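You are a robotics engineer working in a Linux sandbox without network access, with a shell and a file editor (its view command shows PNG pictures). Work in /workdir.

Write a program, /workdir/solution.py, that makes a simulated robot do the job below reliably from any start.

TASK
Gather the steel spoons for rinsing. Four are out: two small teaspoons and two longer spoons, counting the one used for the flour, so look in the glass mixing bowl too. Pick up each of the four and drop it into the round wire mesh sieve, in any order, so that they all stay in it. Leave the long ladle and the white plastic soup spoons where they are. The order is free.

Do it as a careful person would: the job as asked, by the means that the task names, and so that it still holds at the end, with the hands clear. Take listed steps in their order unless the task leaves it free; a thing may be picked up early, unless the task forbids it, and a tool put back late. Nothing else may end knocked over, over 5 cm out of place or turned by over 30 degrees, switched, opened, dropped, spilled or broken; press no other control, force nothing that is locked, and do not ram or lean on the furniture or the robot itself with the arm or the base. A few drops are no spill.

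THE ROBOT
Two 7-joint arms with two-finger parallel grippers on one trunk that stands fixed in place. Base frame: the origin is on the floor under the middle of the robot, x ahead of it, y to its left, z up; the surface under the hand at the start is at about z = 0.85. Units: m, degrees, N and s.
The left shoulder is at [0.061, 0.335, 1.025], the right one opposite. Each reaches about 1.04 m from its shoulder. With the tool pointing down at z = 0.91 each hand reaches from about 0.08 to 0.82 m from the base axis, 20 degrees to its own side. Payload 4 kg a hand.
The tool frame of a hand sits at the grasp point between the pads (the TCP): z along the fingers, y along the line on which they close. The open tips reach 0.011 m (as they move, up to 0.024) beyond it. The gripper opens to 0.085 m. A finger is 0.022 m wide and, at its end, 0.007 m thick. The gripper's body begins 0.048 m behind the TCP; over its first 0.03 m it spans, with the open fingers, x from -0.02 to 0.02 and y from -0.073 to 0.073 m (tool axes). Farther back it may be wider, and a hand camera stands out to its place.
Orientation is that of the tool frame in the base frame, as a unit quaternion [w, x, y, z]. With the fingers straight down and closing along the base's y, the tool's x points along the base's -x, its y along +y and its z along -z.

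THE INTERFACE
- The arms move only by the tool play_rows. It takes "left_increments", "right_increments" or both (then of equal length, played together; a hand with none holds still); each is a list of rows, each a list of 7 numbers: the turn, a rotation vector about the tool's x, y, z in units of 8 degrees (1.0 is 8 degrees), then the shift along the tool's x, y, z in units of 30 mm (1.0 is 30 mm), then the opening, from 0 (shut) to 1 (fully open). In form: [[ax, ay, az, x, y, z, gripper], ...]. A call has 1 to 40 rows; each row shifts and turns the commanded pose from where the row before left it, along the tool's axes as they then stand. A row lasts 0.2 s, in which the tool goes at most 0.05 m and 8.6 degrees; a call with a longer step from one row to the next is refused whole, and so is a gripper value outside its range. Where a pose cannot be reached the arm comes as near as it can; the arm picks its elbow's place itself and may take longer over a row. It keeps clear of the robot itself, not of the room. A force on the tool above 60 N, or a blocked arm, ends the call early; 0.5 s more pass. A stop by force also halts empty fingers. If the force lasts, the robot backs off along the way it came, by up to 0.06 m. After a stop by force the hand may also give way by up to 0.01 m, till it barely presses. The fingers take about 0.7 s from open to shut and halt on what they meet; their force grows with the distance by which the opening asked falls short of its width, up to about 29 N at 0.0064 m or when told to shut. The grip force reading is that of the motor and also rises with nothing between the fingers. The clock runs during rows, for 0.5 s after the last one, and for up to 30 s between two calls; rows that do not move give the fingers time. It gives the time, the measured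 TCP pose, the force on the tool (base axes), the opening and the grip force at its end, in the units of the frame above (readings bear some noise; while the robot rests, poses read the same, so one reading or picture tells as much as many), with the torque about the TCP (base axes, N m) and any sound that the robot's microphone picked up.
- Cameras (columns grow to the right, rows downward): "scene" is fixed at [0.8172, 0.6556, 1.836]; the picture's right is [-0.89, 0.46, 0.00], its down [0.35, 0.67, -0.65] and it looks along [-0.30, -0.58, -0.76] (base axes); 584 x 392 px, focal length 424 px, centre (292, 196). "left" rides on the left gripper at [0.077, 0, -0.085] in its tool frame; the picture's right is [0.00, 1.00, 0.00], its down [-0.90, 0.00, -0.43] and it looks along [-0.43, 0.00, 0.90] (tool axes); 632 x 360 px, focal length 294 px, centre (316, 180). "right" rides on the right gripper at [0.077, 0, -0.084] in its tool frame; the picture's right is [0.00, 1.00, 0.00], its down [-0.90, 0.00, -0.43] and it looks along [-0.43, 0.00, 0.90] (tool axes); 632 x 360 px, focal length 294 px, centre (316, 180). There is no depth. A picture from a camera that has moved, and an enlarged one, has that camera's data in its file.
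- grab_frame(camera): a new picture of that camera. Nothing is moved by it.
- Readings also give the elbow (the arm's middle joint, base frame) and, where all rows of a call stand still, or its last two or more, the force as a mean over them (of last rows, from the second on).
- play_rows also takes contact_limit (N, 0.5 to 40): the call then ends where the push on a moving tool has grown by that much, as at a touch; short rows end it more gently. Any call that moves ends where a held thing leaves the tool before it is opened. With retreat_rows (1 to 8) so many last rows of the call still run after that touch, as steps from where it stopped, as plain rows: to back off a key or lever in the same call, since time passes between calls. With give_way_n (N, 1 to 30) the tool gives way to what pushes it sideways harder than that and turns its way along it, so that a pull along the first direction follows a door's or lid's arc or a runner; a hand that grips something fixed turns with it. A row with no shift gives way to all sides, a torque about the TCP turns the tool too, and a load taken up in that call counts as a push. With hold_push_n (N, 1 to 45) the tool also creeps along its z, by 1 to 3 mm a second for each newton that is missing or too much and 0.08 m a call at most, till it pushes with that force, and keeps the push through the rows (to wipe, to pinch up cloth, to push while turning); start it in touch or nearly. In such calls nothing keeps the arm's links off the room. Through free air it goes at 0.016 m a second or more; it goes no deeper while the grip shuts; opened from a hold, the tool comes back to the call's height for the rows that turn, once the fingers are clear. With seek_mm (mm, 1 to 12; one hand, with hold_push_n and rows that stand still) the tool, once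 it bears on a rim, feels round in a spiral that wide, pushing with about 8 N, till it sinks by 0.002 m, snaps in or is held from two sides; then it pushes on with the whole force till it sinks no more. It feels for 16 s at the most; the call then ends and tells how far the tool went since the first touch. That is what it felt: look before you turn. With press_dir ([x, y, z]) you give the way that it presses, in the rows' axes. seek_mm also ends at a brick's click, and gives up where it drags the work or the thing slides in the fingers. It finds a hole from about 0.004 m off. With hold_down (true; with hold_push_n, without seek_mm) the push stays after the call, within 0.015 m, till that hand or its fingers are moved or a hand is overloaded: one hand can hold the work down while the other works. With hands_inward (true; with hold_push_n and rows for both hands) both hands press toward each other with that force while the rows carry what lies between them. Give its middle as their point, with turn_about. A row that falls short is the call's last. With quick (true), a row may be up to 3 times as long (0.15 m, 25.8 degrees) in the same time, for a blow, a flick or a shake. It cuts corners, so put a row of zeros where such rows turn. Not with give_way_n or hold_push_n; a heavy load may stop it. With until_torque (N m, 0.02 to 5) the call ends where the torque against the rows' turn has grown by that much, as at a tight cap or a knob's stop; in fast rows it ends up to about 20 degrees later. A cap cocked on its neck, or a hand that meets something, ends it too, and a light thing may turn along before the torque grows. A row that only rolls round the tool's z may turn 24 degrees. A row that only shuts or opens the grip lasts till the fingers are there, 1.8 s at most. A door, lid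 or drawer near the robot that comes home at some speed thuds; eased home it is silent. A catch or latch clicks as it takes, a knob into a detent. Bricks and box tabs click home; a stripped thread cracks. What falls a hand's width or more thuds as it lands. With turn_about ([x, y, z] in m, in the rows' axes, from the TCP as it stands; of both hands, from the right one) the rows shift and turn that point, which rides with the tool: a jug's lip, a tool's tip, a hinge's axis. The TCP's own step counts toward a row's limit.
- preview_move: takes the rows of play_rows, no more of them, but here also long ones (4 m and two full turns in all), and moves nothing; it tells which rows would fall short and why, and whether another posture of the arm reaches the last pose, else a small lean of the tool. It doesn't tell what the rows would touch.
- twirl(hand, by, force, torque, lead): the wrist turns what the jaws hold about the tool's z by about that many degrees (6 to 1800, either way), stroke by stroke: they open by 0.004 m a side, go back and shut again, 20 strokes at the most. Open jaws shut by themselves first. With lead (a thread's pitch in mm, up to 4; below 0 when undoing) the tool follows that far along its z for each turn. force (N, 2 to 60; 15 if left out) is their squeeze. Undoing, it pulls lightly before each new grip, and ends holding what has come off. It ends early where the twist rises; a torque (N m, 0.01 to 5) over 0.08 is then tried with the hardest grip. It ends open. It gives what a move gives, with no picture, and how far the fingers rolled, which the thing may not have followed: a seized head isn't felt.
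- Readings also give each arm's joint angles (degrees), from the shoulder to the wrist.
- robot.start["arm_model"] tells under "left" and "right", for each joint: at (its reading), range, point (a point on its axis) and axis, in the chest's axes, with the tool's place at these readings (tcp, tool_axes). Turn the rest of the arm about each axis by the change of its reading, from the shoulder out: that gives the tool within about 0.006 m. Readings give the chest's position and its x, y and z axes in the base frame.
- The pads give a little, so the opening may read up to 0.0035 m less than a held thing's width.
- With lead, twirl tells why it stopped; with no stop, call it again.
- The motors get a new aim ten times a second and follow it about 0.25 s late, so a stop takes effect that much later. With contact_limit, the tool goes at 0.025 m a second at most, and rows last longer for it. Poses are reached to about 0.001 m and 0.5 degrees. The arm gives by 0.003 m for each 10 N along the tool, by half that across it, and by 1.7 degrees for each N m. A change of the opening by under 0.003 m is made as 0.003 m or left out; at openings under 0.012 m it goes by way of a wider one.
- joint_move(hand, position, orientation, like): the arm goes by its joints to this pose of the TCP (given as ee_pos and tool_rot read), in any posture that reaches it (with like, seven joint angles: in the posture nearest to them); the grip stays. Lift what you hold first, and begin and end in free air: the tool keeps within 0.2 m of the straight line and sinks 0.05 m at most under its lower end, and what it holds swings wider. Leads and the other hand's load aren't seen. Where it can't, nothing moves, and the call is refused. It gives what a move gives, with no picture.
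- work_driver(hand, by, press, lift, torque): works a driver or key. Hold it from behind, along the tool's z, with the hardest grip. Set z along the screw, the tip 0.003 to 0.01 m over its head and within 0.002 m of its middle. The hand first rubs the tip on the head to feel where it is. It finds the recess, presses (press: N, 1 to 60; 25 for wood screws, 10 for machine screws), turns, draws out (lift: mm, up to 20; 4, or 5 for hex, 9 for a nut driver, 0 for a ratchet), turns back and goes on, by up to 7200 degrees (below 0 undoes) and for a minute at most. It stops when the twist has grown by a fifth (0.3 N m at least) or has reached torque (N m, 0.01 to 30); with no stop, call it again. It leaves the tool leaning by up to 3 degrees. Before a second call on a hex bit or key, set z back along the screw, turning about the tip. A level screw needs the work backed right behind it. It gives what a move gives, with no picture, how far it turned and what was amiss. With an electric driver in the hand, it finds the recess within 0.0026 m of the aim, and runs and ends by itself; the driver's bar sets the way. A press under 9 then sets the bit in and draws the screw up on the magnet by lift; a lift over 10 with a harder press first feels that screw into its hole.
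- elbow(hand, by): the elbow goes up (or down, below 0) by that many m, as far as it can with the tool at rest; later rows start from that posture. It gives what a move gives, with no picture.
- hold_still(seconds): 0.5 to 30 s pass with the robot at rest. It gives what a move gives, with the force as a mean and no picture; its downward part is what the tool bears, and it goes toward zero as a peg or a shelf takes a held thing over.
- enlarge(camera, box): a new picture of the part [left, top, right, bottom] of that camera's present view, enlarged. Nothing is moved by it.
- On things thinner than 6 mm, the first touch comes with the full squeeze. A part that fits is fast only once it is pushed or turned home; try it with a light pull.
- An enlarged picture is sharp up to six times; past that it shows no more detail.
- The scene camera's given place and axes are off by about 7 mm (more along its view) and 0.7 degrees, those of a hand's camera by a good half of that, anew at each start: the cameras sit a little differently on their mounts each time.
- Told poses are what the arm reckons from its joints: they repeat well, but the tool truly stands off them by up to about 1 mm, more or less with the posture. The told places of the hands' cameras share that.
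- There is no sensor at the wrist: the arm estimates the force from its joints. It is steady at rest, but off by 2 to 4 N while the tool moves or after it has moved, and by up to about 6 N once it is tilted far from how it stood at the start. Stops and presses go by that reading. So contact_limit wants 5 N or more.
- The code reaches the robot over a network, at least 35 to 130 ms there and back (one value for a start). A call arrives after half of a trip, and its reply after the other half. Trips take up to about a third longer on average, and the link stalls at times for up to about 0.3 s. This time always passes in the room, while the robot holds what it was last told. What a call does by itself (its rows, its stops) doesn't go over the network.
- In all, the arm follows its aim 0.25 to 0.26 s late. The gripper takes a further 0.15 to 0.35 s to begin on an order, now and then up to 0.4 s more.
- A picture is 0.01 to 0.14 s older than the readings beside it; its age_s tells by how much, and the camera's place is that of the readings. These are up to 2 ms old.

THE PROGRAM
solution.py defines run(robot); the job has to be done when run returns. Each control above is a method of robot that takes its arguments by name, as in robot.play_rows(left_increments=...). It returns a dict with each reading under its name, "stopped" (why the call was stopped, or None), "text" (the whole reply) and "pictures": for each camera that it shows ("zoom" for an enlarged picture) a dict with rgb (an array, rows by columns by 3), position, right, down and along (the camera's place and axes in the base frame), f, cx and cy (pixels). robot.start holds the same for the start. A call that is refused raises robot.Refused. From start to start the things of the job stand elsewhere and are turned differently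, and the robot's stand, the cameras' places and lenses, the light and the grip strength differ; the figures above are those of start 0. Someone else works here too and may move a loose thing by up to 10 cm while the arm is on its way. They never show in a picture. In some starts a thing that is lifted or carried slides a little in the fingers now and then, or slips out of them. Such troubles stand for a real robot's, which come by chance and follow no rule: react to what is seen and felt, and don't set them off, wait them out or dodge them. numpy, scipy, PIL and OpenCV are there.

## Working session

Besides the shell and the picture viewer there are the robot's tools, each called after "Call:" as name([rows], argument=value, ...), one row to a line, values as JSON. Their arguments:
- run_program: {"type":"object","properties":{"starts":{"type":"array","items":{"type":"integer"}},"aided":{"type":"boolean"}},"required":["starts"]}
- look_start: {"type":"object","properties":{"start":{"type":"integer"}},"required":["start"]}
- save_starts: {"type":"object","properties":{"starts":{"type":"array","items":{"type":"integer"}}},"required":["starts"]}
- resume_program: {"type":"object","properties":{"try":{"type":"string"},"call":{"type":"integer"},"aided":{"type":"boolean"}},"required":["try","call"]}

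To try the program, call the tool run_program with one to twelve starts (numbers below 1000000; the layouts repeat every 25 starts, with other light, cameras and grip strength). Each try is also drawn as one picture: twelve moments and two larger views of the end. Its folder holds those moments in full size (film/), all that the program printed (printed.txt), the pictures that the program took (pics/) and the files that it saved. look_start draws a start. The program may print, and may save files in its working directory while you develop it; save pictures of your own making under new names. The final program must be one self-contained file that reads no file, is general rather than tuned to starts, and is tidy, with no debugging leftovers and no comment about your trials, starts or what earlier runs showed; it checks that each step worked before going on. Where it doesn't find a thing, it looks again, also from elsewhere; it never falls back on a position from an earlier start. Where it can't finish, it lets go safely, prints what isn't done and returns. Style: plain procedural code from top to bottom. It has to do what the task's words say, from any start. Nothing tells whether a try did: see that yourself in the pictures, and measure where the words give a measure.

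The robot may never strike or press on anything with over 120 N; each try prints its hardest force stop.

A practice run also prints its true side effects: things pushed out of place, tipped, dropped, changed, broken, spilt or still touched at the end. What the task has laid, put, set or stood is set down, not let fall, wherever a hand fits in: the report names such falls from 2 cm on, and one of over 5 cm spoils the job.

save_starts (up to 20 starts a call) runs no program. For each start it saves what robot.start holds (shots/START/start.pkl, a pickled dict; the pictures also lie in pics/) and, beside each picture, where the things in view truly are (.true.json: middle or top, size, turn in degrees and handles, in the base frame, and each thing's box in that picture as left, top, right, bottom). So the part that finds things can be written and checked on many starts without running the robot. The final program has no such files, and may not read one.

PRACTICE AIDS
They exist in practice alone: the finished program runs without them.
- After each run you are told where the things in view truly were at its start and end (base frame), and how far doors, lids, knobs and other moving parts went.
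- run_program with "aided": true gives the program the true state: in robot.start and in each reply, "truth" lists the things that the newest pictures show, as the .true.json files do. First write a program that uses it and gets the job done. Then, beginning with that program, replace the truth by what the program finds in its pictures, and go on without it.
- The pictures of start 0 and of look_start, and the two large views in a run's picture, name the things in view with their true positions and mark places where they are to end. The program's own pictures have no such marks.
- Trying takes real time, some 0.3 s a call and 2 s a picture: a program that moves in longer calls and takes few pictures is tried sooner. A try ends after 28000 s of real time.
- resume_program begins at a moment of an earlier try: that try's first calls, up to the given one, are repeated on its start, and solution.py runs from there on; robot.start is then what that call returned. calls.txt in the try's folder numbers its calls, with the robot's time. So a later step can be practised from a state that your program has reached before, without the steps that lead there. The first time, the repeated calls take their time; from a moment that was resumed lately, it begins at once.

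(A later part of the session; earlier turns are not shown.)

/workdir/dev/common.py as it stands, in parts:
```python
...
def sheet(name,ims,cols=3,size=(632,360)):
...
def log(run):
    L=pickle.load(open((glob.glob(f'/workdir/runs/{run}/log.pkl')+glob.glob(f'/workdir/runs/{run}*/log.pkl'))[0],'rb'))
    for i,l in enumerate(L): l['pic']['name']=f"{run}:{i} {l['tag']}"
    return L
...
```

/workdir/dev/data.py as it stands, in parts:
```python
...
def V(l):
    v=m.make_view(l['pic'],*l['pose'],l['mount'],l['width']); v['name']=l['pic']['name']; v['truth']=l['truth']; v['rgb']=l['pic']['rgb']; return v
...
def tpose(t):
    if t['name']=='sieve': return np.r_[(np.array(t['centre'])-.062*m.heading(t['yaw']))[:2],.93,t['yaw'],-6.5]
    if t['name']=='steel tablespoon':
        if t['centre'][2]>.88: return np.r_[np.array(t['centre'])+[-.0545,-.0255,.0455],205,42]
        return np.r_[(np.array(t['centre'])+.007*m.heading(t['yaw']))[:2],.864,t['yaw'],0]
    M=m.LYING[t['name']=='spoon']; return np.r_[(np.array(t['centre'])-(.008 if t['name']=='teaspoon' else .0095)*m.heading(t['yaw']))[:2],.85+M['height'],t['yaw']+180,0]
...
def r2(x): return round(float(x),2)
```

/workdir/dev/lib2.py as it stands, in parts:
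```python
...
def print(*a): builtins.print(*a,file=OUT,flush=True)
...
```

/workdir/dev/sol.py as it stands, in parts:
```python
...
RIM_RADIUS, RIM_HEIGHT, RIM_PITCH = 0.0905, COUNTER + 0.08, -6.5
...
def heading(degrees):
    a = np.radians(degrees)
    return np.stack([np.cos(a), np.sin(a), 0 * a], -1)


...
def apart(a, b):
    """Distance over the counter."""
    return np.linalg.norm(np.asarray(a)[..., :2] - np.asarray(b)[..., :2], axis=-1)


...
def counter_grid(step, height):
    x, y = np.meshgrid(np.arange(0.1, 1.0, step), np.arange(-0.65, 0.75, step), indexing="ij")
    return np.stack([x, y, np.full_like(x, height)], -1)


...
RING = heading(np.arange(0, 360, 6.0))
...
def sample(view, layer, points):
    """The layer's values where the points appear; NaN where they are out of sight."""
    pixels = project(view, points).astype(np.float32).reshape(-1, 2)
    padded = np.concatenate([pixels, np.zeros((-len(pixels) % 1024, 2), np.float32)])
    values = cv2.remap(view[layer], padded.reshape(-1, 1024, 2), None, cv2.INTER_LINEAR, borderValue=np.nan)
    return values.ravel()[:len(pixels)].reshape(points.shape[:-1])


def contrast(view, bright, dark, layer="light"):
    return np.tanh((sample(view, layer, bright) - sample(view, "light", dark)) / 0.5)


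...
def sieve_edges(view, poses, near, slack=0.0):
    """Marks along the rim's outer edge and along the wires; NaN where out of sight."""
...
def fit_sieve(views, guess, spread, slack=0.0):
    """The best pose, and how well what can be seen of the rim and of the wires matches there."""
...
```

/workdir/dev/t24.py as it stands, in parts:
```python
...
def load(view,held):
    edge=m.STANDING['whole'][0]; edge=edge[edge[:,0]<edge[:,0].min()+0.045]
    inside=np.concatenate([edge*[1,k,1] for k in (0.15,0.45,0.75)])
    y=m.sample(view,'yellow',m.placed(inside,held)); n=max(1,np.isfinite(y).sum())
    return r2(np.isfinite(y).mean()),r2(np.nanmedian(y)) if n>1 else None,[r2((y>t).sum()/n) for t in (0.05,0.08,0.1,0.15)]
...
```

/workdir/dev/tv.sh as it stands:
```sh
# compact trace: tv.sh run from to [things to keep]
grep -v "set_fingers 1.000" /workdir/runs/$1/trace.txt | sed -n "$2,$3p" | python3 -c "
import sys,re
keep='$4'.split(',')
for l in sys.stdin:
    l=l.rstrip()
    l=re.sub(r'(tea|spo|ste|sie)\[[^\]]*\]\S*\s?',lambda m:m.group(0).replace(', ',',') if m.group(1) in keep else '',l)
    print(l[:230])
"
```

```bash
cd /workdir; for r in 75 76 78 80 81 83; do echo "== $r"; grep -v "set_fingers 1.000" runs/013_start$r/trace.txt | grep -n "FAIL\|fetch\|> survey\|FORCED\|refit None\|tip_off$" | cut -c1-150 | sed 's/the commanded pose.*//' | awk '/fetch|survey|refit None/{printf "%s; ",$0; next}{print "\n"$0}' | sed 's/  */ /g'; echo; done
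```

```text
== 75
3:> survey; 
48:!! FORCED SLIP at [0.3701 -0.1563 1.0625]
51: = fetch False; 98: = fetch True; 140: = fetch True; 
174:!! FORCED SLIP at [0.4073 -0.2339 1.1100]
176: = fetch False; 185:> survey; 
224:!! FORCED SLIP at [0.5185 -0.1122 1.0294]
227: = fetch False; 269: = fetch True; 290: = fetch False; 304:> survey; 330:> survey; 346:> survey; 390: = fetch False; 421:> survey; 
== 76
3:> survey; 34: = refit None; 38: = fetch False; 81: = fetch True; 
109:!! FORCED SLIP at [0.3591 -0.1471 1.0645]
112: = fetch False; 
139:!! FORCED SLIP at [0.4197 0.3862 1.0298]
142: = fetch False; 
170:!! FORCED SLIP at [0.4363 0.2355 1.0438]
173: = fetch False; 216: = fetch True; 264: = fetch True; 265:> survey; 291:> survey; 334:> survey; 
== 78
3:> survey; 
48:!! FORCED SLIP at [0.4451 -0.0372 1.0509]
51: = fetch False; 
78:!! FORCED SLIP at [0.4193 0.3057 1.0290]
81: = fetch False; 
109:!! FORCED SLIP at [0.3748 -0.0546 1.0631]
112: = fetch False; 
147: = follow [0.3692 -0.1474 0.9301 90.2 -6.8] 0.07 FAIL
170: = fetch False; 
200: = follow [0.3684 -0.1456 0.9301 87.9 -6.8] 0.08 FAIL
226: = fetch True; 
266: = follow [0.3669 -0.1419 0.9330 85.3 -18.4] 0.26 FAIL
292: = fetch True; 293:> survey; 351: = fetch True; 
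379: l move [0.3503 -0.1385 1.0661] -12 w 0.0 t 400.6 thud FAIL at [0.4094 -0.0687 1.0524] stopped in row 9 (left hand): the held thing left the to
382: = fetch False; 428: = fetch True; 438:> survey; 
== 80
3:> survey; 20:> survey; 37:> survey; 54:> survey; 71:> survey; 
116:!! FORCED SLIP at [0.3091 -0.1424 1.0533]
119: = fetch False; 
142:!! FORCED SLIP at [0.4201 0.1837 1.0292]
145: = fetch False; 
173:!! FORCED SLIP at [0.2683 -0.2481 1.0557]
176: = fetch False; 
211: = follow [0.2843 -0.2591 0.9269 99.1 -6.3] 0.19 FAIL
237: = fetch True; 
273: = follow [0.2766 -0.2564 0.9320 96.9 -19.0] 0.29 FAIL
299: = fetch True; 300:> survey; 
== 81
3:> survey; 34: = refit None; 38: = fetch False; 
60:!! FORCED SLIP at [0.5354 0.1294 1.0290]
63: = fetch False; 106: = fetch True; 148: = fetch True; 190: = fetch True; 
217:!! FORCED SLIP at [0.8022 -0.2475 1.0932]
219: = fetch False; 266: = fetch True; 267:> survey; 
== 83
3:> survey; 
42:!! FORCED SLIP at [0.5226 0.1091 1.0284]
45: = fetch False; 87: = fetch True; 
115:!! FORCED SLIP at [0.3708 0.0896 1.0355]
118: = fetch False; 
145:!! FORCED SLIP at [0.3450 0.3882 1.0306]
148: = fetch False; 201: = fetch True; 202:> survey; 
238: l move [0.4633 0.0040 1.0800] -48 w 0.0258 t 253.1 FAIL at [0.4631 0.0042 0.9157] None [36, 56, -2, 47, -3, 104, 11] [0.0, 0.1, -0.2]
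239: = fetch False; 
241: l move [0.4633 0.0040 1.0800] -48 w 0.0258 t 253.1 FAIL at [0.4631 0.0042 0.9157] None [36, 56, -2, 47, -3, 104, 11] [0.0, 0.1, -0.2]

242: l move [0.4633 0.0040 1.0800] -48 w 0.0258 t 253.1 FAIL at [0.4631 0.0042 0.9157] None [36, 56, -2, 47, -3, 104, 11] [0.0, 0.1, -0.2]

243: l travel [0.4040 -0.0122 1.0800] -50 w 0.0258 t 253.1 FAIL at [0.4631 0.0042 0.9157] None [36, 56, -2, 47, -3, 104, 11] [0.0, 0.1, -0.2]

261: l move [0.4659 0.0053 1.0800] -47 w 0.0258 t 265.3 FAIL at [0.4658 0.0055 0.9159] None [33, 57, -4, 45, -5, 106, 12] [1.2, -0.6, -1.1]
262: = fetch False; 
264: l move [0.4659 0.0053 1.0800] -47 w 0.0258 t 265.3 FAIL at [0.4658 0.0055 0.9159] None [33, 57, -4, 45, -5, 106, 12] [1.2, -0.6, -1.1]

265: l move [0.4659 0.0053 1.0800] -47 w 0.0258 t 265.3 FAIL at [0.4658 0.0055 0.9159] None [33, 57, -4, 45, -5, 106, 12] [1.2, -0.6, -1.1]

266: l travel [0.4650 0.0395 1.0800] -50 w 0.0258 t 265.3 FAIL at [0.4658 0.0055 0.9159] None [33, 57, -4, 45, -5, 106, 12] [1.2, -0.6, -1.1]

284: l move [0.4623 0.0021 1.0800] -48 w 0.0258 t 277.8 FAIL at [0.4627 0.0026 0.9156] None [36, 56, -3, 46, -2, 104, 10] [0.6, -0.5, -0.2]
285: = fetch False; 
287: l move [0.4623 0.0021 1.0800] -48 w 0.0258 t 277.8 FAIL at [0.4627 0.0026 0.9156] None [36, 56, -3, 46, -2, 104, 10] [0.6, -0.5, -0.2]

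288: l move [0.4623 0.0021 1.0800] -48 w 0.0258 t 277.8 FAIL at [0.4627 0.0026 0.9156] None [36, 56, -3, 46, -2, 104, 10] [0.6, -0.5, -0.2]

289: l travel [0.3197 0.3231 1.0800] -128 w 0.0258 t 277.8 FAIL at [0.4627 0.0026 0.9156] None [36, 56, -3, 46, -2, 104, 10] [0.6, -0.5, -0.2]

294: l move [0.4623 0.0021 1.0800] -48 w 0.0851 t 279.4 FAIL at [0.4628 0.0022 0.9158] None [36, 56, -3, 46, -3, 104, 10] [0.5, -0.4, -0.2]

295: l move [0.4623 0.0021 1.0800] -48 w 0.0851 t 279.4 FAIL at [0.4628 0.0022 0.9158] None [36, 56, -3, 46, -3, 104, 10] [0.5, -0.4, -0.2]

296: l travel [0.2500 0.7500 1.1500] 60 w 0.0851 t 279.4 FAIL at [0.4628 0.0022 0.9158] None [36, 56, -3, 46, -3, 104, 10] [0.5, -0.4, -0.2]

297: r move [0.6183 -0.1272 1.1400] 13 w 0.0851 t 279.4 FAIL at [0.2500 -0.7501 1.1500] None [-65, 21, 2, 62, 0, 98, 6] [-0.6, -1.7, -0.1]

298: r travel [0.6183 -0.1272 1.1400] 13 w 0.0851 t 279.4 FAIL at [0.2500 -0.7501 1.1500] None [-65, 21, 2, 62, 0, 98, 6] [-0.6, -1.7, -0.1]

300: l move [0.4623 0.0021 1.0800] -48 w 0.0851 t 279.4 FAIL at [0.4628 0.0022 0.9158] None [36, 56, -3, 46, -3, 104, 10] [0.5, -0.4, -0.2]

301: l move [0.4623 0.0021 1.0800] -48 w 0.0851 t 279.4 FAIL at [0.4628 0.0022 0.9158] None [36, 56, -3, 46, -3, 104, 10] [0.5, -0.4, -0.2]

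302: l travel [0.2500 0.7500 1.1500] 60 w 0.0851 t 279.4 FAIL at [0.4628 0.0022 0.9158] None [36, 56, -3, 46, -3, 104, 10] [0.5, -0.4, -0.2]
308:> survey; 
309: l move [0.4623 0.0021 1.0800] -48 w 0.0851 t 284.5 FAIL at [0.4625 0.0023 0.9159] None [36, 56, -3, 46, -3, 104, 10] [0.8, -0.6, -0.1]

310: l move [0.4623 0.0021 1.0800] -48 w 0.0851 t 284.5 FAIL at [0.4625 0.0023 0.9159] None [36, 56, -3, 46, -3, 104, 10] [0.8, -0.6, -0.1]

311: l travel [0.2500 0.7500 1.1500] 60 w 0.0851 t 284.5 FAIL at [0.4625 0.0023 0.9159] None [36, 56, -3, 46, -3, 104, 10] [0.8, -0.6, -0.1]

312: r move [0.5600 -0.0800 1.2000] 0 w 0.0851 t 284.5 FAIL at [0.6533 -0.2827 1.1398] None [-3, 17, -6, 78, -4, 54, 12] [-1.6, -1.6, 1.2]

313: r travel [0.5600 -0.0800 1.2000] 0 w 0.0851 t 284.5 FAIL at [0.6533 -0.2827 1.1398] None [-3, 17, -6, 78, -4, 54, 12] [-1.6, -1.6, 1.2]

315: l move [0.4623 0.0021 1.0800] -48 w 0.0851 t 284.5 FAIL at [0.4625 0.0023 0.9159] None [36, 56, -3, 46, -3, 104, 10] [0.8, -0.6, -0.1]

316: l move [0.4623 0.0021 1.0800] -48 w 0.0851 t 284.5 FAIL at [0.4625 0.0023 0.9159] None [36, 56, -3, 46, -3, 104, 10] [0.8, -0.6, -0.1]

317: l travel [0.2500 0.7500 1.1500] 60 w 0.0851 t 284.5 FAIL at [0.4625 0.0023 0.9159] None [36, 56, -3, 46, -3, 104, 10] [0.8, -0.6, -0.1]

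318: r move [0.4600 0.0200 1.2000] 0 w 0.0851 t 284.5 FAIL at [0.6533 -0.2827 1.1398] None [-3, 17, -6, 78, -4, 54, 12] [-1.6, -1.6, 1.2]

319: r travel [0.4600 0.0200 1.2000] 0 w 0.0851 t 284.5 FAIL at [0.6533 -0.2827 1.1398] None [-3, 17, -6, 78, -4, 54, 12] [-1.6, -1.6, 1.2]

321: l move [0.4623 0.0021 1.0800] -48 w 0.0851 t 284.5 FAIL at [0.4625 0.0023 0.9159] None [36, 56, -3, 46, -3, 104, 10] [0.8, -0.6, -0.1]

322: l move [0.4623 0.0021 1.0800] -48 w 0.0851 t 284.5 FAIL at [0.4625 0.0023 0.9159] None [36, 56, -3, 46, -3, 104, 10] [0.8, -0.6, -0.1]

323: l travel [0.2500 0.7500 1.1500] 60 w 0.0851 t 284.5 FAIL at [0.4625 0.0023 0.9159] None [36, 56, -3, 46, -3, 104, 10] [0.8, -0.6, -0.1]

327: l move [0.4623 0.0021 1.0800] -48 w 0.0851 t 293.3 FAIL at [0.4625 0.0022 0.9160] None [36, 56, -3, 46, -3, 104, 10] [0.6, -0.3, -0.1]

328: l move [0.4623 0.0021 1.0800] -48 w 0.0851 t 293.3 FAIL at [0.4625 0.0022 0.9160] None [36, 56, -3, 46, -3, 104, 10] [0.6, -0.3, -0.1]

329: l travel [0.3800 0.5200 1.2000] 0 w 0.0851 t 293.3 FAIL at [0.4625 0.0022 0.9160] None [36, 56, -3, 46, -3, 104, 10] [0.6, -0.3, -0.1]

331: l move [0.4623 0.0021 1.0800] -48 w 0.0851 t 293.3 FAIL at [0.4625 0.0022 0.9160] None [36, 56, -3, 46, -3, 104, 10] [0.6, -0.3, -0.1]

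332: l move [0.4623 0.0021 1.0800] -48 w 0.0851 t 293.3 FAIL at [0.4625 0.0022 0.9160] None [36, 56, -3, 46, -3, 104, 10] [0.6, -0.3, -0.1]

333: l travel [0.5100 0.3200 1.2000] 0 w 0.0851 t 293.3 FAIL at [0.4625 0.0022 0.9160] None [36, 56, -3, 46, -3, 104, 10] [0.6, -0.3, -0.1]

335: l move [0.4623 0.0021 1.0800] -48 w 0.0851 t 293.3 FAIL at [0.4625 0.0022 0.9160] None [36, 56, -3, 46, -3, 104, 10] [0.6, -0.3, -0.1]

336: l move [0.4623 0.0021 1.0800] -48 w 0.0851 t 293.3 FAIL at [0.4625 0.0022 0.9160] None [36, 56, -3, 46, -3, 104, 10] [0.6, -0.3, -0.1]

337: l travel [0.3400 0.2200 1.2000] 0 w 0.0851 t 293.3 FAIL at [0.4625 0.0022 0.9160] None [36, 56, -3, 46, -3, 104, 10] [0.6, -0.3, -0.1]
341:> survey; 
342: l move [0.4623 0.0021 1.0800] -48 w 0.0851 t 293.3 FAIL at [0.4625 0.0022 0.9160] None [36, 56, -3, 46, -3, 104, 10] [0.6, -0.3, -0.1]

343: l move [0.4623 0.0021 1.0800] -48 w 0.0851 t 293.3 FAIL at [0.4625 0.0022 0.9160] None [36, 56, -3, 46, -3, 104, 10] [0.6, -0.3, -0.1]

344: l travel [0.2500 0.7500 1.1500] 60 w 0.0851 t 293.3 FAIL at [0.4625 0.0022 0.9160] None [36, 56, -3, 46, -3, 104, 10] [0.6, -0.3, -0.1]

347: l move [0.4623 0.0021 1.0800] -48 w 0.0851 t 302.1 FAIL at [0.4625 0.0023 0.9160] None [36, 56, -3, 46, -3, 104, 10] [1.0, -0.4, -0.1]

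348: l move [0.4623 0.0021 1.0800] -48 w 0.0851 t 302.1 FAIL at [0.4625 0.0023 0.9160] None [36, 56, -3, 46, -3, 104, 10] [1.0, -0.4, -0.1]

349: l travel [0.2500 0.7500 1.1500] 60 w 0.0851 t 302.1 FAIL at [0.4625 0.0023 0.9160] None [36, 56, -3, 46, -3, 104, 10] [1.0, -0.4, -0.1]

350: r move [0.5600 -0.0100 1.2000] 0 w 0.0851 t 302.1 FAIL at [0.6603 -0.1098 1.1998] None [31, 23, 6, 59, 14, 66, -28] [-1.1, -2.2, 2.2]

351: r travel [0.5600 -0.0100 1.2000] 0 w 0.0851 t 302.1 FAIL at [0.6603 -0.1098 1.1998] None [31, 23, 6, 59, 14, 66, -28] [-1.1, -2.2, 2.2]

353: l move [0.4623 0.0021 1.0800] -48 w 0.0851 t 302.1 FAIL at [0.4625 0.0023 0.9160] None [36, 56, -3, 46, -3, 104, 10] [1.0, -0.4, -0.1]

354: l move [0.4623 0.0021 1.0800] -48 w 0.0851 t 302.1 FAIL at [0.4625 0.0023 0.9160] None [36, 56, -3, 46, -3, 104, 10] [1.0, -0.4, -0.1]

355: l travel [0.2500 0.7500 1.1500] 60 w 0.0851 t 302.1 FAIL at [0.4625 0.0023 0.9160] None [36, 56, -3, 46, -3, 104, 10] [1.0, -0.4, -0.1]

359: l move [0.4623 0.0021 1.0800] -48 w 0.0851 t 308.7 FAIL at [0.4625 0.0022 0.9159] None [36, 56, -3, 46, -3, 104, 10] [0.8, -0.7, 0.2]

360: l move [0.4623 0.0021 1.0800] -48 w 0.0851 t 308.7 FAIL at [0.4625 0.0022 0.9159] None [36, 56, -3, 46, -3, 104, 10] [0.8, -0.7, 0.2]

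361: l travel [0.4800 0.4900 1.2000] 0 w 0.0851 t 308.7 FAIL at [0.4625 0.0022 0.9159] None [36, 56, -3, 46, -3, 104, 10] [0.8, -0.7, 0.2]

363: l move [0.4623 0.0021 1.0800] -48 w 0.0851 t 308.7 FAIL at [0.4625 0.0022 0.9159] None [36, 56, -3, 46, -3, 104, 10] [0.8, -0.7, 0.2]

364: l move [0.4623 0.0021 1.0800] -48 w 0.0851 t 308.7 FAIL at [0.4625 0.0022 0.9159] None [36, 56, -3, 46, -3, 104, 10] [0.8, -0.7, 0.2]

365: l travel [0.6100 0.2900 1.2000] 0 w 0.0851 t 308.7 FAIL at [0.4625 0.0022 0.9159] None [36, 56, -3, 46, -3, 104, 10] [0.8, -0.7, 0.2]

367: l move [0.4623 0.0021 1.0800] -48 w 0.0851 t 308.7 FAIL at [0.4625 0.0022 0.9159] None [36, 56, -3, 46, -3, 104, 10] [0.8, -0.7, 0.2]

368: l move [0.4623 0.0021 1.0800] -48 w 0.0851 t 308.7 FAIL at [0.4625 0.0022 0.9159] None [36, 56, -3, 46, -3, 104, 10] [0.8, -0.7, 0.2]

369: l travel [0.4400 0.1900 1.2000] 0 w 0.0851 t 308.7 FAIL at [0.4625 0.0022 0.9159] None [36, 56, -3, 46, -3, 104, 10] [0.8, -0.7, 0.2]
373:> survey; 
374: l move [0.4623 0.0021 1.0800] -48 w 0.0851 t 308.7 FAIL at [0.4625 0.0022 0.9159] None [36, 56, -3, 46, -3, 104, 10] [0.8, -0.7, 0.2]

375: l move [0.4623 0.0021 1.0800] -48 w 0.0851 t 308.7 FAIL at [0.4625 0.0022 0.9159] None [36, 56, -3, 46, -3, 104, 10] [0.8, -0.7, 0.2]

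376: l travel [0.2500 0.7500 1.1500] 60 w 0.0851 t 308.7 FAIL at [0.4625 0.0022 0.9159] None [36, 56, -3, 46, -3, 104, 10] [0.8, -0.7, 0.2]

379: l move [0.4623 0.0021 1.0800] -48 w 0.0851 t 317.4 FAIL at [0.4626 0.0023 0.9160] None [36, 56, -3, 46, -3, 104, 10] [0.9, -0.5, 0.1]

380: l move [0.4623 0.0021 1.0800] -48 w 0.0851 t 317.4 FAIL at [0.4626 0.0023 0.9160] None [36, 56, -3, 46, -3, 104, 10] [0.9, -0.5, 0.1]

381: l travel [0.2500 0.7500 1.1500] 60 w 0.0851 t 317.4 FAIL at [0.4626 0.0023 0.9160] None [36, 56, -3, 46, -3, 104, 10] [0.9, -0.5, 0.1]

384: l move [0.4623 0.0021 1.0800] -48 w 0.0851 t 319.8 FAIL at [0.4626 0.0023 0.9158] None [36, 56, -3, 46, -3, 104, 10] [0.7, -0.6, 0.2]

385: l move [0.4623 0.0021 1.0800] -48 w 0.0851 t 319.8 FAIL at [0.4626 0.0023 0.9158] None [36, 56, -3, 46, -3, 104, 10] [0.7, -0.6, 0.2]

386: l travel [0.2500 0.7500 1.1500] 60 w 0.0851 t 319.8 FAIL at [0.4626 0.0023 0.9158] None [36, 56, -3, 46, -3, 104, 10] [0.7, -0.6, 0.2]

390: l move [0.4623 0.0021 1.0800] -48 w 0.0851 t 325.9 FAIL at [0.4626 0.0021 0.9160] None [36, 56, -3, 46, -3, 104, 10] [0.2, 0.2, 0.2]

391: l move [0.4623 0.0021 1.0800] -48 w 0.0851 t 325.9 FAIL at [0.4626 0.0021 0.9160] None [36, 56, -3, 46, -3, 104, 10] [0.2, 0.2, 0.2]

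392: l travel [0.4000 0.3300 1.2000] 0 w 0.0851 t 325.9 FAIL at [0.4626 0.0021 0.9160] None [36, 56, -3, 46, -3, 104, 10] [0.2, 0.2, 0.2]

394: l move [0.4623 0.0021 1.0800] -48 w 0.0851 t 325.9 FAIL at [0.4626 0.0021 0.9160] None [36, 56, -3, 46, -3, 104, 10] [0.2, 0.2, 0.2]

395: l move [0.4623 0.0021 1.0800] -48 w 0.0851 t 325.9 FAIL at [0.4626 0.0021 0.9160] None [36, 56, -3, 46, -3, 104, 10] [0.2, 0.2, 0.2]

396: l travel [0.5300 0.1300 1.2000] 0 w 0.0851 t 325.9 FAIL at [0.4626 0.0021 0.9160] None [36, 56, -3, 46, -3, 104, 10] [0.2, 0.2, 0.2]

398: l move [0.4623 0.0021 1.0800] -48 w 0.0851 t 325.9 FAIL at [0.4626 0.0021 0.9160] None [36, 56, -3, 46, -3, 104, 10] [0.2, 0.2, 0.2]

399: l move [0.4623 0.0021 1.0800] -48 w 0.0851 t 325.9 FAIL at [0.4626 0.0021 0.9160] None [36, 56, -3, 46, -3, 104, 10] [0.2, 0.2, 0.2]

400: l travel [0.3600 0.0300 1.2000] 0 w 0.0851 t 325.9 FAIL at [0.4626 0.0021 0.9160] None [36, 56, -3, 46, -3, 104, 10] [0.2, 0.2, 0.2]

406: l move [0.4623 0.0021 1.0800] -48 w 0.0851 t 325.9 FAIL at [0.4626 0.0021 0.9160] None [36, 56, -3, 46, -3, 104, 10] [0.2, 0.2, 0.2]

407: l move [0.4623 0.0021 1.0800] -48 w 0.0851 t 325.9 FAIL at [0.4626 0.0021 0.9160] None [36, 56, -3, 46, -3, 104, 10] [0.2, 0.2, 0.2]

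408: l travel [0.4649 0.0406 1.0800] -50 w 0.0851 t 325.9 FAIL at [0.4626 0.0021 0.9160] None [36, 56, -3, 46, -3, 104, 10] [0.2, 0.2, 0.2]

426: l move [0.4659 0.0049 1.0800] -47 w 0.0258 t 349.3 FAIL at [0.4658 0.0048 0.9167] None [33, 58, -4, 44, -5, 106, 11] [1.5, -0.4, -0.8]
427: = fetch False; 
429: l move [0.4659 0.0049 1.0800] -47 w 0.0258 t 349.3 FAIL at [0.4658 0.0048 0.9167] None [33, 58, -4, 44, -5, 106, 11] [1.5, -0.4, -0.8]

430: l move [0.4659 0.0049 1.0800] -47 w 0.0258 t 349.3 FAIL at [0.4658 0.0048 0.9167] None [33, 58, -4, 44, -5, 106, 11] [1.5, -0.4, -0.8]

431: l travel [0.4032 -0.0104 1.0800] -50 w 0.0258 t 349.3 FAIL at [0.4658 0.0048 0.9167] None [33, 58, -4, 44, -5, 106, 11] [1.5, -0.4, -0.8]

449: l move [0.4658 0.0047 1.0800] -47 w 0.0258 t 360.7 FAIL at [0.4664 0.0048 0.9167] None [32, 58, -5, 44, -5, 106, 11] [-0.8, 0.5, -1.4]
450: = fetch False; 
452: l move [0.4658 0.0047 1.0800] -47 w 0.0258 t 360.7 FAIL at [0.4664 0.0048 0.9167] None [32, 58, -5, 44, -5, 106, 11] [-0.8, 0.5, -1.4]

453: l move [0.4658 0.0047 1.0800] -47 w 0.0258 t 360.7 FAIL at [0.4664 0.0048 0.9167] None [32, 58, -5, 44, -5, 106, 11] [-0.8, 0.5, -1.4]

454: l travel [0.4649 0.0406 1.0800] -50 w 0.0258 t 360.7 FAIL at [0.4664 0.0048 0.9167] None [32, 58, -5, 44, -5, 106, 11] [-0.8, 0.5, -1.4]

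472: l move [0.4662 0.0044 1.0800] -48 w 0.0258 t 373.6 FAIL at [0.4664 0.0047 0.9156] None [32, 58, -5, 44, -4, 106, 12] [0.6, 0.2, 0.0]
473: = fetch False; 
475: l move [0.4662 0.0044 1.0800] -48 w 0.0258 t 373.6 FAIL at [0.4664 0.0047 0.9156] None [32, 58, -5, 44, -4, 106, 12] [0.6, 0.2, 0.0]

476: l move [0.4662 0.0044 1.0800] -48 w 0.0258 t 373.6 FAIL at [0.4664 0.0047 0.9156] None [32, 58, -5, 44, -4, 106, 12] [0.6, 0.2, 0.0]

477: l travel [0.2500 0.7500 1.1500] 60 w 0.0258 t 373.6 FAIL at [0.4664 0.0047 0.9156] None [32, 58, -5, 44, -4, 106, 12] [0.6, 0.2, 0.0]

478: r move [0.6221 -0.1239 1.1400] 13 w 0.0851 t 373.6 FAIL at [0.2499 -0.7499 1.1499] None [-65, 21, 2, 62, -1, 97, 7] [-0.8, -0.6, 1.0]

479: r travel [0.6221 -0.1239 1.1400] 13 w 0.0851 t 373.6 FAIL at [0.2499 -0.7499 1.1499] None [-65, 21, 2, 62, -1, 97, 7] [-0.8, -0.6, 1.0]

481: l move [0.4662 0.0044 1.0800] -48 w 0.0258 t 373.6 FAIL at [0.4664 0.0047 0.9156] None [32, 58, -5, 44, -4, 106, 12] [0.6, 0.2, 0.0]

482: l move [0.4662 0.0044 1.0800] -48 w 0.0258 t 373.6 FAIL at [0.4664 0.0047 0.9156] None [32, 58, -5, 44, -4, 106, 12] [0.6, 0.2, 0.0]

483: l travel [0.2500 0.7500 1.1500] 60 w 0.0258 t 373.6 FAIL at [0.4664 0.0047 0.9156] None [32, 58, -5, 44, -4, 106, 12] [0.6, 0.2, 0.0]
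489:> survey; 
490: l move [0.4662 0.0044 1.0800] -48 w 0.0258 t 377.5 FAIL at [0.4660 0.0048 0.9160] None [33, 58, -5, 44, -4, 106, 11] [0.4, -0.3, 0.7]

491: l move [0.4662 0.0044 1.0800] -48 w 0.0258 t 377.5 FAIL at [0.4660 0.0048 0.9160] None [33, 58, -5, 44, -4, 106, 11] [0.4, -0.3, 0.7]

492: l travel [0.2500 0.7500 1.1500] 60 w 0.0258 t 377.5 FAIL at [0.4660 0.0048 0.9160] None [33, 58, -5, 44, -4, 106, 11] [0.4, -0.3, 0.7]

493: r move [0.6200 -0.0300 1.2000] 0 w 0.0851 t 377.5 FAIL at [0.6581 -0.2796 1.1393] None [-2, 18, -6, 77, -4, 54, 12] [0.6, -1.8, 0.9]

494: r travel [0.6200 -0.0300 1.2000] 0 w 0.0851 t 377.5 FAIL at [0.6581 -0.2796 1.1393] None [-2, 18, -6, 77, -4, 54, 12] [0.6, -1.8, 0.9]

496: l move [0.4662 0.0044 1.0800] -48 w 0.0258 t 377.5 FAIL at [0.4660 0.0048 0.9160] None [33, 58, -5, 44, -4, 106, 11] [0.4, -0.3, 0.7]

497: l move [0.4662 0.0044 1.0800] -48 w 0.0258 t 377.5 FAIL at [0.4660 0.0048 0.9160] None [33, 58, -5, 44, -4, 106, 11] [0.4, -0.3, 0.7]

498: l travel [0.2500 0.7500 1.1500] 60 w 0.0258 t 377.5 FAIL at [0.4660 0.0048 0.9160] None [33, 58, -5, 44, -4, 106, 11] [0.4, -0.3, 0.7]

499: r move [0.5200 0.0700 1.2000] 0 w 0.0851 t 377.5 FAIL at [0.6581 -0.2796 1.1393] None [-2, 18, -6, 77, -4, 54, 12] [0.6, -1.8, 0.9]

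500: r travel [0.5200 0.0700 1.2000] 0 w 0.0851 t 377.5 FAIL at [0.6581 -0.2796 1.1393] None [-2, 18, -6, 77, -4, 54, 12] [0.6, -1.8, 0.9]

502: l move [0.4662 0.0044 1.0800] -48 w 0.0258 t 377.5 FAIL at [0.4660 0.0048 0.9160] None [33, 58, -5, 44, -4, 106, 11] [0.4, -0.3, 0.7]

503: l move [0.4662 0.0044 1.0800] -48 w 0.0258 t 377.5 FAIL at [0.4660 0.0048 0.9160] None [33, 58, -5, 44, -4, 106, 11] [0.4, -0.3, 0.7]

504: l travel [0.2500 0.7500 1.1500] 60 w 0.0258 t 377.5 FAIL at [0.4660 0.0048 0.9160] None [33, 58, -5, 44, -4, 106, 11] [0.4, -0.3, 0.7]

508: l move [0.4662 0.0044 1.0800] -48 w 0.0258 t 386.6 FAIL at [0.4660 0.0046 0.9161] None [33, 58, -5, 44, -4, 106, 11] [0.7, -0.5, -0.2]

509: l move [0.4662 0.0044 1.0800] -48 w 0.0258 t 386.6 FAIL at [0.4660 0.0046 0.9161] None [33, 58, -5, 44, -4, 106, 11] [0.7, -0.5, -0.2]

510: l travel [0.4400 0.5700 1.2000] 0 w 0.0258 t 386.6 FAIL at [0.4660 0.0046 0.9161] None [33, 58, -5, 44, -4, 106, 11] [0.7, -0.5, -0.2]

512: l move [0.4662 0.0044 1.0800] -48 w 0.0851 t 388.3 FAIL at [0.4660 0.0046 0.9161] None [33, 58, -5, 44, -4, 106, 11] [0.5, -0.5, 0.0]

513: l move [0.4662 0.0044 1.0800] -48 w 0.0851 t 388.3 FAIL at [0.4660 0.0046 0.9161] None [33, 58, -5, 44, -4, 106, 11] [0.5, -0.5, 0.0]

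514: l travel [0.5700 0.3700 1.2000] 0 w 0.0851 t 388.3 FAIL at [0.4660 0.0046 0.9161] None [33, 58, -5, 44, -4, 106, 11] [0.5, -0.5, 0.0]

516: l move [0.4662 0.0044 1.0800] -48 w 0.0851 t 388.3 FAIL at [0.4660 0.0046 0.9161] None [33, 58, -5, 44, -4, 106, 11] [0.5, -0.5, 0.0]

517: l move [0.4662 0.0044 1.0800] -48 w 0.0851 t 388.3 FAIL at [0.4660 0.0046 0.9161] None [33, 58, -5, 44, -4, 106, 11] [0.5, -0.5, 0.0]

518: l travel [0.4000 0.2700 1.2000] 0 w 0.0851 t 388.3 FAIL at [0.4660 0.0046 0.9161] None [33, 58, -5, 44, -4, 106, 11] [0.5, -0.5, 0.0]

524: l move [0.4662 0.0044 1.0800] -48 w 0.0851 t 388.3 FAIL at [0.4660 0.0046 0.9161] None [33, 58, -5, 44, -4, 106, 11] [0.5, -0.5, 0.0]

525: l move [0.4662 0.0044 1.0800] -48 w 0.0851 t 388.3 FAIL at [0.4660 0.0046 0.9161] None [33, 58, -5, 44, -4, 106, 11] [0.5, -0.5, 0.0]

526: l travel [0.4653 0.0399 1.0800] -52 w 0.0851 t 388.3 FAIL at [0.4660 0.0046 0.9161] None [33, 58, -5, 44, -4, 106, 11] [0.5, -0.5, 0.0]

544: l move [0.4659 0.0045 1.0800] -47 w 0.0258 t 412.5 FAIL at [0.4658 0.0046 0.9155] None [32, 58, -5, 44, -4, 106, 11] [0.7, 0.5, 0.9]
545: = fetch False; 
547: l move [0.4659 0.0045 1.0800] -47 w 0.0258 t 412.5 FAIL at [0.4658 0.0046 0.9155] None [32, 58, -5, 44, -4, 106, 11] [0.7, 0.5, 0.9]

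548: l move [0.4659 0.0045 1.0800] -47 w 0.0258 t 412.5 FAIL at [0.4658 0.0046 0.9155] None [32, 58, -5, 44, -4, 106, 11] [0.7, 0.5, 0.9]

549: l travel [0.4023 -0.0094 1.0800] -52 w 0.0258 t 412.5 FAIL at [0.4658 0.0046 0.9155] None [32, 58, -5, 44, -4, 106, 11] [0.7, 0.5, 0.9]

567: l move [0.4657 0.0039 1.0800] -48 w 0.0258 t 425.0 FAIL at [0.4660 0.0039 0.9150] None [33, 58, -4, 44, -5, 106, 12] [0.2, -0.1, 0.7]
568: = fetch False; 
570: l move [0.4657 0.0039 1.0800] -48 w 0.0258 t 425.0 FAIL at [0.4660 0.0039 0.9150] None [33, 58, -4, 44, -5, 106, 12] [0.2, -0.1, 0.7]

571: l move [0.4657 0.0039 1.0800] -48 w 0.0258 t 425.0 FAIL at [0.4660 0.0039 0.9150] None [33, 58, -4, 44, -5, 106, 12] [0.2, -0.1, 0.7]

572: l travel [0.4653 0.0399 1.0800] -52 w 0.0258 t 425.0 FAIL at [0.4660 0.0039 0.9150] None [33, 58, -4, 44, -5, 106, 12] [0.2, -0.1, 0.7]

590: l move [0.4658 0.0046 1.0800] -48 w 0.0258 t 437.8 FAIL at [0.4661 0.0052 0.9153] None [33, 58, -4, 44, -5, 106, 12] [0.1, 0.2, 0.5]
591: = fetch False; 
593: l move [0.4658 0.0046 1.0800] -48 w 0.0258 t 437.8 FAIL at [0.4661 0.0052 0.9153] None [33, 58, -4, 44, -5, 106, 12] [0.1, 0.2, 0.5]

594: l move [0.4658 0.0046 1.0800] -48 w 0.0258 t 437.8 FAIL at [0.4661 0.0052 0.9153] None [33, 58, -4, 44, -5, 106, 12] [0.1, 0.2, 0.5]

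595: l travel [0.2500 0.7500 1.1500] 60 w 0.0258 t 437.8 FAIL at [0.4661 0.0052 0.9153] None [33, 58, -4, 44, -5, 106, 12] [0.1, 0.2, 0.5]

596: r move [0.6183 -0.1272 1.1400] 13 w 0.0851 t 437.8 FAIL at [0.2502 -0.7500 1.1503] None [-65, 21, 2, 62, -1, 97, 6] [0.3, 0.6, 1.0]

597: r travel [0.6183 -0.1272 1.1400] 13 w 0.0851 t 437.8 FAIL at [0.2502 -0.7500 1.1503] None [-65, 21, 2, 62, -1, 97, 6] [0.3, 0.6, 1.0]

599: l move [0.4658 0.0046 1.0800] -48 w 0.0258 t 437.8 FAIL at [0.4661 0.0052 0.9153] None [33, 58, -4, 44, -5, 106, 12] [0.1, 0.2, 0.5]

600: l move [0.4658 0.0046 1.0800] -48 w 0.0258 t 437.8 FAIL at [0.4661 0.0052 0.9153] None [33, 58, -4, 44, -5, 106, 12] [0.1, 0.2, 0.5]

601: l travel [0.2500 0.7500 1.1500] 60 w 0.0258 t 437.8 FAIL at [0.4661 0.0052 0.9153] None [33, 58, -4, 44, -5, 106, 12] [0.1, 0.2, 0.5]

607: l move [0.4658 0.0046 1.0800] -48 w 0.0258 t 441.6 FAIL at [0.4658 0.0053 0.9153] None [33, 58, -4, 44, -5, 106, 12] [0.2, 0.4, 0.6]
```

```bash
cd /workdir; sh dev/tv.sh 013_start83 222 238 tea; echo; sh dev/tv.sh 013_start75 270 291 ste | grep -v " move \| travel "; echo; sh dev/tv.sh 013_start78 141 170 sie | grep -v " travel "; grep "find_sieve" runs/013_start80/trace.txt | head -6
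```

```text
  = outside_sieve (<teaspoon [0.4244 0.0322 0.8593 309.0 0.0] 0.86>)
  = look_over <teaspoon [0.4244 0.0322 0.8593 309.0 0.0] 0.86>
> pick_up
  = choose_grip (0.020, -25, -10)
    l set_fingers 0.270  w 0.0228 t 244.3
    l move [0.4880 -0.0109 0.9697] -49 w 0.0228 t 246.0
    look 45 tea[0.421,0.039,0.857]131/5 tea[0.354,-0.009,0.896]-178/42 
  = refit <teaspoon [0.4237 0.0329 0.8593 310.9 0.0] 0.84>
    l move [0.4604 0.0061 0.9072] -47 w 0.0228 t 247.3
    look 46 tea[0.421,0.039,0.857]131/5 tea[0.354,-0.009,0.896]-178/42 
  = refit <teaspoon [0.4230 0.0335 0.8593 310.0 0.0] 0.67>
    l move [0.4473 0.0123 0.8804] -48 w 0.0228 t 249.4
    l set_fingers 0.000  w 0.0 t 250.8
    l set_fingers 0.300  w 0.0258 t 252.1
  = pick_up None
    l move [0.4633 0.0040 0.9161] -48 w 0.0258 t 253.1
    l move [0.4633 0.0040 1.0800] -48 w 0.0258 t 253.1  FAIL at [0.4631 0.0042 0.9157] None [36, 56, -2, 47, -3, 104, 11] [0.0, 0.1, -0.2]

> look_over
    look 54 ste[0.437,-0.267,0.86]-152/22
  = outside_sieve (<flour spoon [0.4201 -0.2760 0.8593 206.9 0.0] 0.77>)
  = look_over <flour spoon [0.4201 -0.2760 0.8593 206.9 0.0] 0.77>
> pick_up
  = choose_grip (-0.020, 25, -20)
    r set_fingers 0.270  w 0.0232 t 282.1
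    look 55 ste[0.437,-0.267,0.86]-152/22
  = refit <flour spoon [0.4206 -0.2762 0.8593 206.3 0.0] 0.62>
    look 56 ste[0.437,-0.267,0.86]-152/22
  = refit <flour spoon [0.4213 -0.2754 0.8593 206.6 0.0] 0.50>
    r set_fingers 0.000  w 0.0 t 288.2
    r set_fingers 0.300  w 0.026 t 290.1
  = pick_up None
  = fetch False
> look_over

  = fit_in_hand [0.0000 0.0000 -0.0140 0.0 0.0]
  = lift [0.0000 0.0000 -0.0140 0.0 0.0]
> lower_into_sieve
  = choose_drop -57.398
    l move [0.3733 -0.1533 1.0783] -57 w 0.0084 t 186.3
    look 27 sie[0.378,-0.071,0.889]85/15 
  = follow [0.3692 -0.1474 0.9301 90.2 -6.8] 0.07 FAIL
  = lower_into_sieve False
    l move [0.3733 -0.1533 1.1400] -57 w 0.0084 t 187.8
> refind_sieve
    look 28 sie[0.378,-0.071,0.889]85/15 
    look 29 sie[0.378,-0.071,0.889]85/15 
  = find_sieve None
    look 30 sie[0.378,-0.071,0.889]85/15 
  = find_sieve None
    look 31 sie[0.378,-0.071,0.889]85/15 
  = find_sieve None
  = refind_sieve False
> put_back
    l move [0.3344 0.4935 0.9368] -155 w 0.0084 t 214.2
    l move [0.3344 0.4935 0.8778] -155 w 0.0084 t 217.3
    l set_fingers 0.350  w 0.0297 t 218.7
  = put_back None
    l move [0.3344 0.4935 1.0800] -155 w 0.0297 t 220.8
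  = fetch False
  = find_sieve None
  = find_sieve None
  = find_sieve None
  = find_sieve None
  = find_sieve [0.2768 -0.2701 0.9269 98.0 -6.3]
> refind_sieve
```

```bash
cd /workdir/dev; cat > t30.py <<'EOF'
from data import *
import sys
L=log('013_start80')
for k in range(0,30,6):
    vs=[V(l) for l in L[k:k+6]]; T=[t for v in vs for t in v['truth'] if t['name']=='sieve'][0]
    P,r,w=m.fit_sieve(vs,tpose(T),[.004,.004,.002,3,3]); print(k,r2(r),r2(w),[(int(np.isfinite(a).sum()),r2(np.nanmean(a)) if np.isfinite(a).any() else 0) for v in vs for a in m.sieve_edges(v,P,P)[:1]])
ims=[L[i]['pic'] for i in (1,2,5)]
L=log('013_start83'); i=[i for i,l in enumerate(L) if l['tag']=='look_over' and l['pose'][0][1]<.06 and l['pose'][0][0]<.48][0]; ims+=[L[j]['pic'] for j in (i,i+1,i+2)]
L=log('013_start75'); i=[i for i,l in enumerate(L) if l['tag']=='look_over' and l['hand']=='right'][0]; ims+=[L[j]['pic'] for j in (i,i+1,i+2)]
sheet('a',ims,3,(560,319))
EOF
python t30.py
```

```text
0 0.72 0.84 [(0, 0), (15, 0.76), (60, 0.83), (0, 0), (0, 0), (32, 0.49)]
6 0.66 0.76 [(0, 0), (19, 0.53), (47, 0.77), (0, 0), (0, 0), (32, 0.56)]
12 0.69 0.89 [(0, 0), (22, 0.73), (49, 0.77), (0, 0), (0, 0), (16, 0.38)]
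18 0.58 0.9 [(0, 0), (7, 0.67), (45, 0.66), (0, 0), (0, 0), (17, 0.34)]
24 0.75 0.69 [(0, 0), (36, 0.65), (47, 0.81), (0, 0), (2, 0.98), (46, 0.74)]
```

View /workdir/out/a.png

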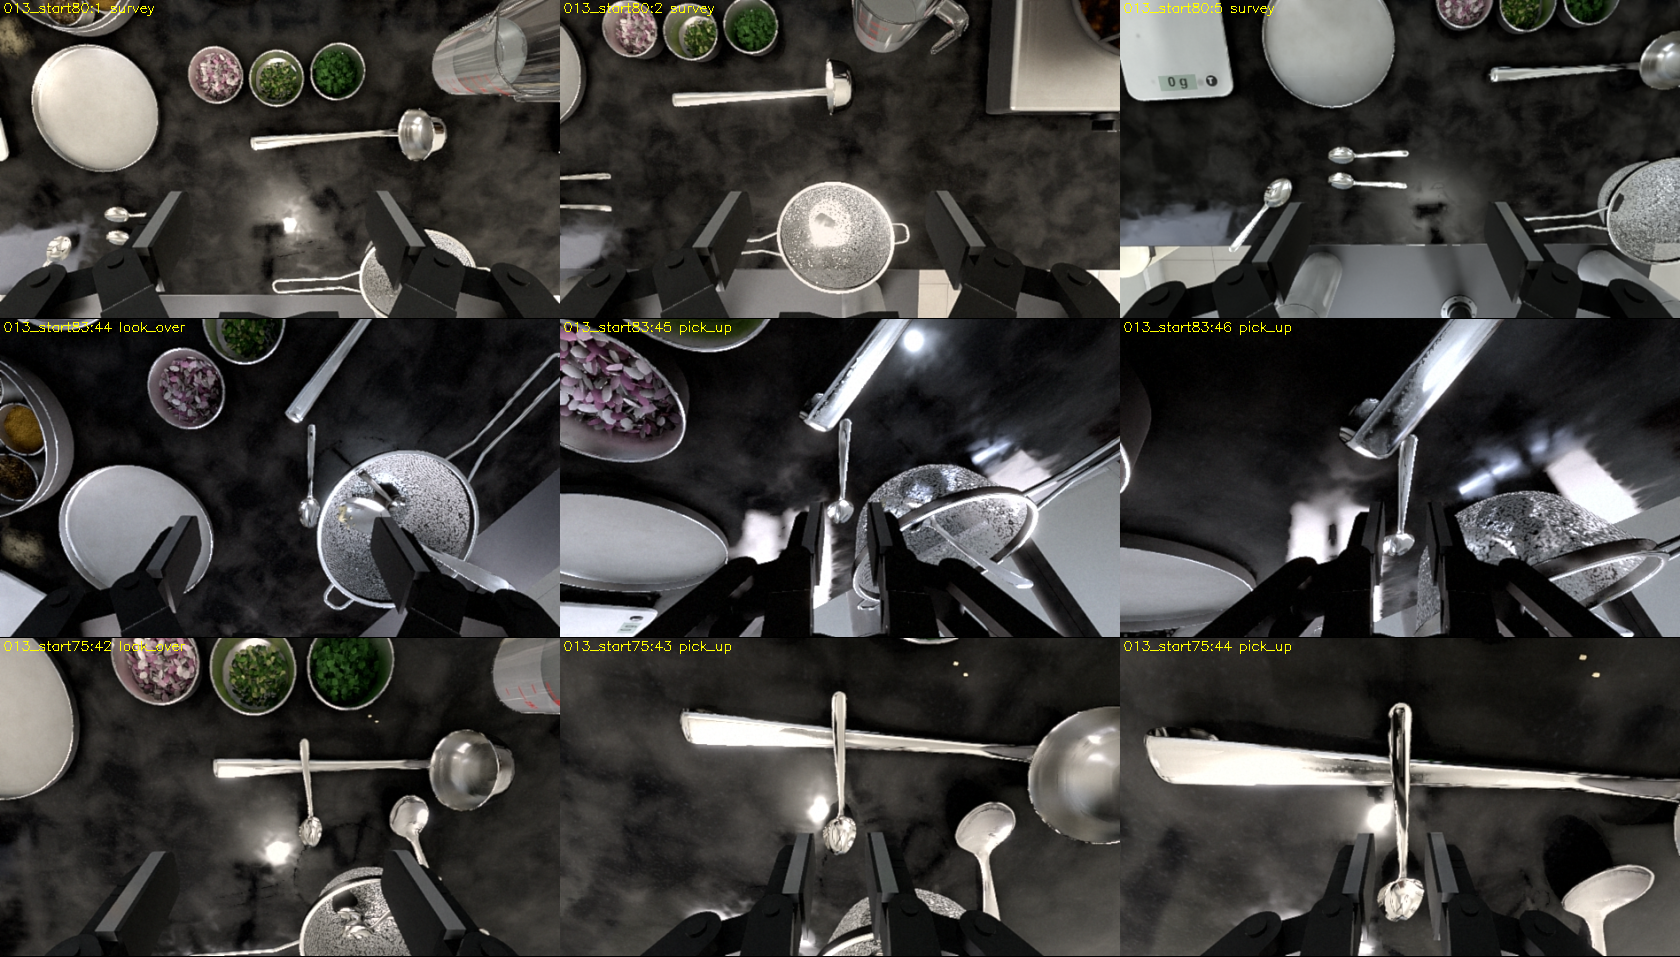

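```bash
cd /workdir/dev; cat > t31.py <<'EOF'
from data import *
from sol import *
sets=[]
for d in sorted(glob.glob('/workdir/runs/01[23]_*')+glob.glob('/workdir/runs/009_*')):
    L=log(os.path.basename(d)); i=0; ns=0
    while i<len(L):
        t=L[i]['tag']; j=i
        while j<len(L) and L[j]['tag']==t and j-i<(6 if t=='survey' else 2): j+=1
        if t in('survey','refind_sieve') and j-i>1:
            T=[t for l in L[i:j] for t in l['truth'] if t['name']=='sieve']
            ns+=t=='survey'
            if T and (t!='survey' or ns<=2 or d.endswith('80')) and not (d.endswith('83') and ns>2): sets.append((d[-11:],t[:3],i,[{k:l[k] for k in('pic','pose','mount','width','truth')} for l in L[i:j]],T[0]))
        i=j
pickle.dump(sets,open('/tmp/sets.pkl','wb')); print(len(sets))
EOF
python t31.py; cat > t32.py <<'EOF'
from data import *
from sol import *
sets=pickle.load(open('/tmp/sets.pkl','rb'))
cells=counter_grid(0.008,RIM_HEIGHT).reshape(-1,1,3); ring=RING[::3]
def rank(marks,c):
    marks=marks.copy()
    for k in range(12):
        mid=cells[marks.argmax(),0]
        if apart(mid,c)<0.016: return k
        marks[apart(cells[:,0],mid)<0.06]=-np.inf
    return 99
out=[]
for name,tag,i,ls,T in sets:
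    vs=[V(l) for l in ls]; c=tpose(T)[:3]-(0.0 if T['tilt']<10 else 0.005)*heading(T['yaw'])
    A=[];B=[];N=[]
    for v in vs:
        rim=contrast(v,cells+0.078*ring,cells+0.104*ring,'peak'); mesh=np.minimum(sample(v,'grain',cells+0.06*ring)/0.04,1)
        A.append(np.nan_to_num(rim).mean(1)); B.append(np.nan_to_num(mesh-.5).mean(1)); N.append(np.isfinite(rim).mean(1))
    A,B,N=map(np.array,(A,B,N))
    r=[rank((A+B).sum(0),c),rank((A+B).max(0),c),rank((A+B).sum(0)/np.maximum(N.sum(0),1),c),rank(np.minimum(A.sum(0),2*B.sum(0))/np.maximum(N.sum(0),1),c)]
    out.append(r)
    if max(r)>0: print(name,tag,i,T['tilt'],r)
EOF
python t32.py
```

```text
48
012_start59 sur 0 0 [0, 1, 0, 0]
012_start74 sur 0 0 [0, 1, 0, 0]
013_start75 sur 36 3 [0, 0, 0, 1]
013_start76 sur 0 0 [0, 0, 1, 0]
013_start78 ref 28 15 [99, 99, 99, 99]
013_start78 ref 30 15 [99, 99, 9, 5]
013_start78 ref 38 15 [99, 99, 99, 99]
013_start80 sur 0 0 [7, 0, 0, 0]
013_start80 sur 6 0 [11, 99, 0, 1]
013_start80 sur 12 0 [8, 1, 0, 0]
013_start80 sur 18 0 [99, 1, 0, 0]
013_start80 sur 24 0 [2, 99, 0, 0]
013_start80 sur 68 3 [99, 99, 99, 99]
013_start81 sur 51 3 [0, 99, 0, 1]
013_start83 sur 38 3 [2, 1, 0, 0]
```

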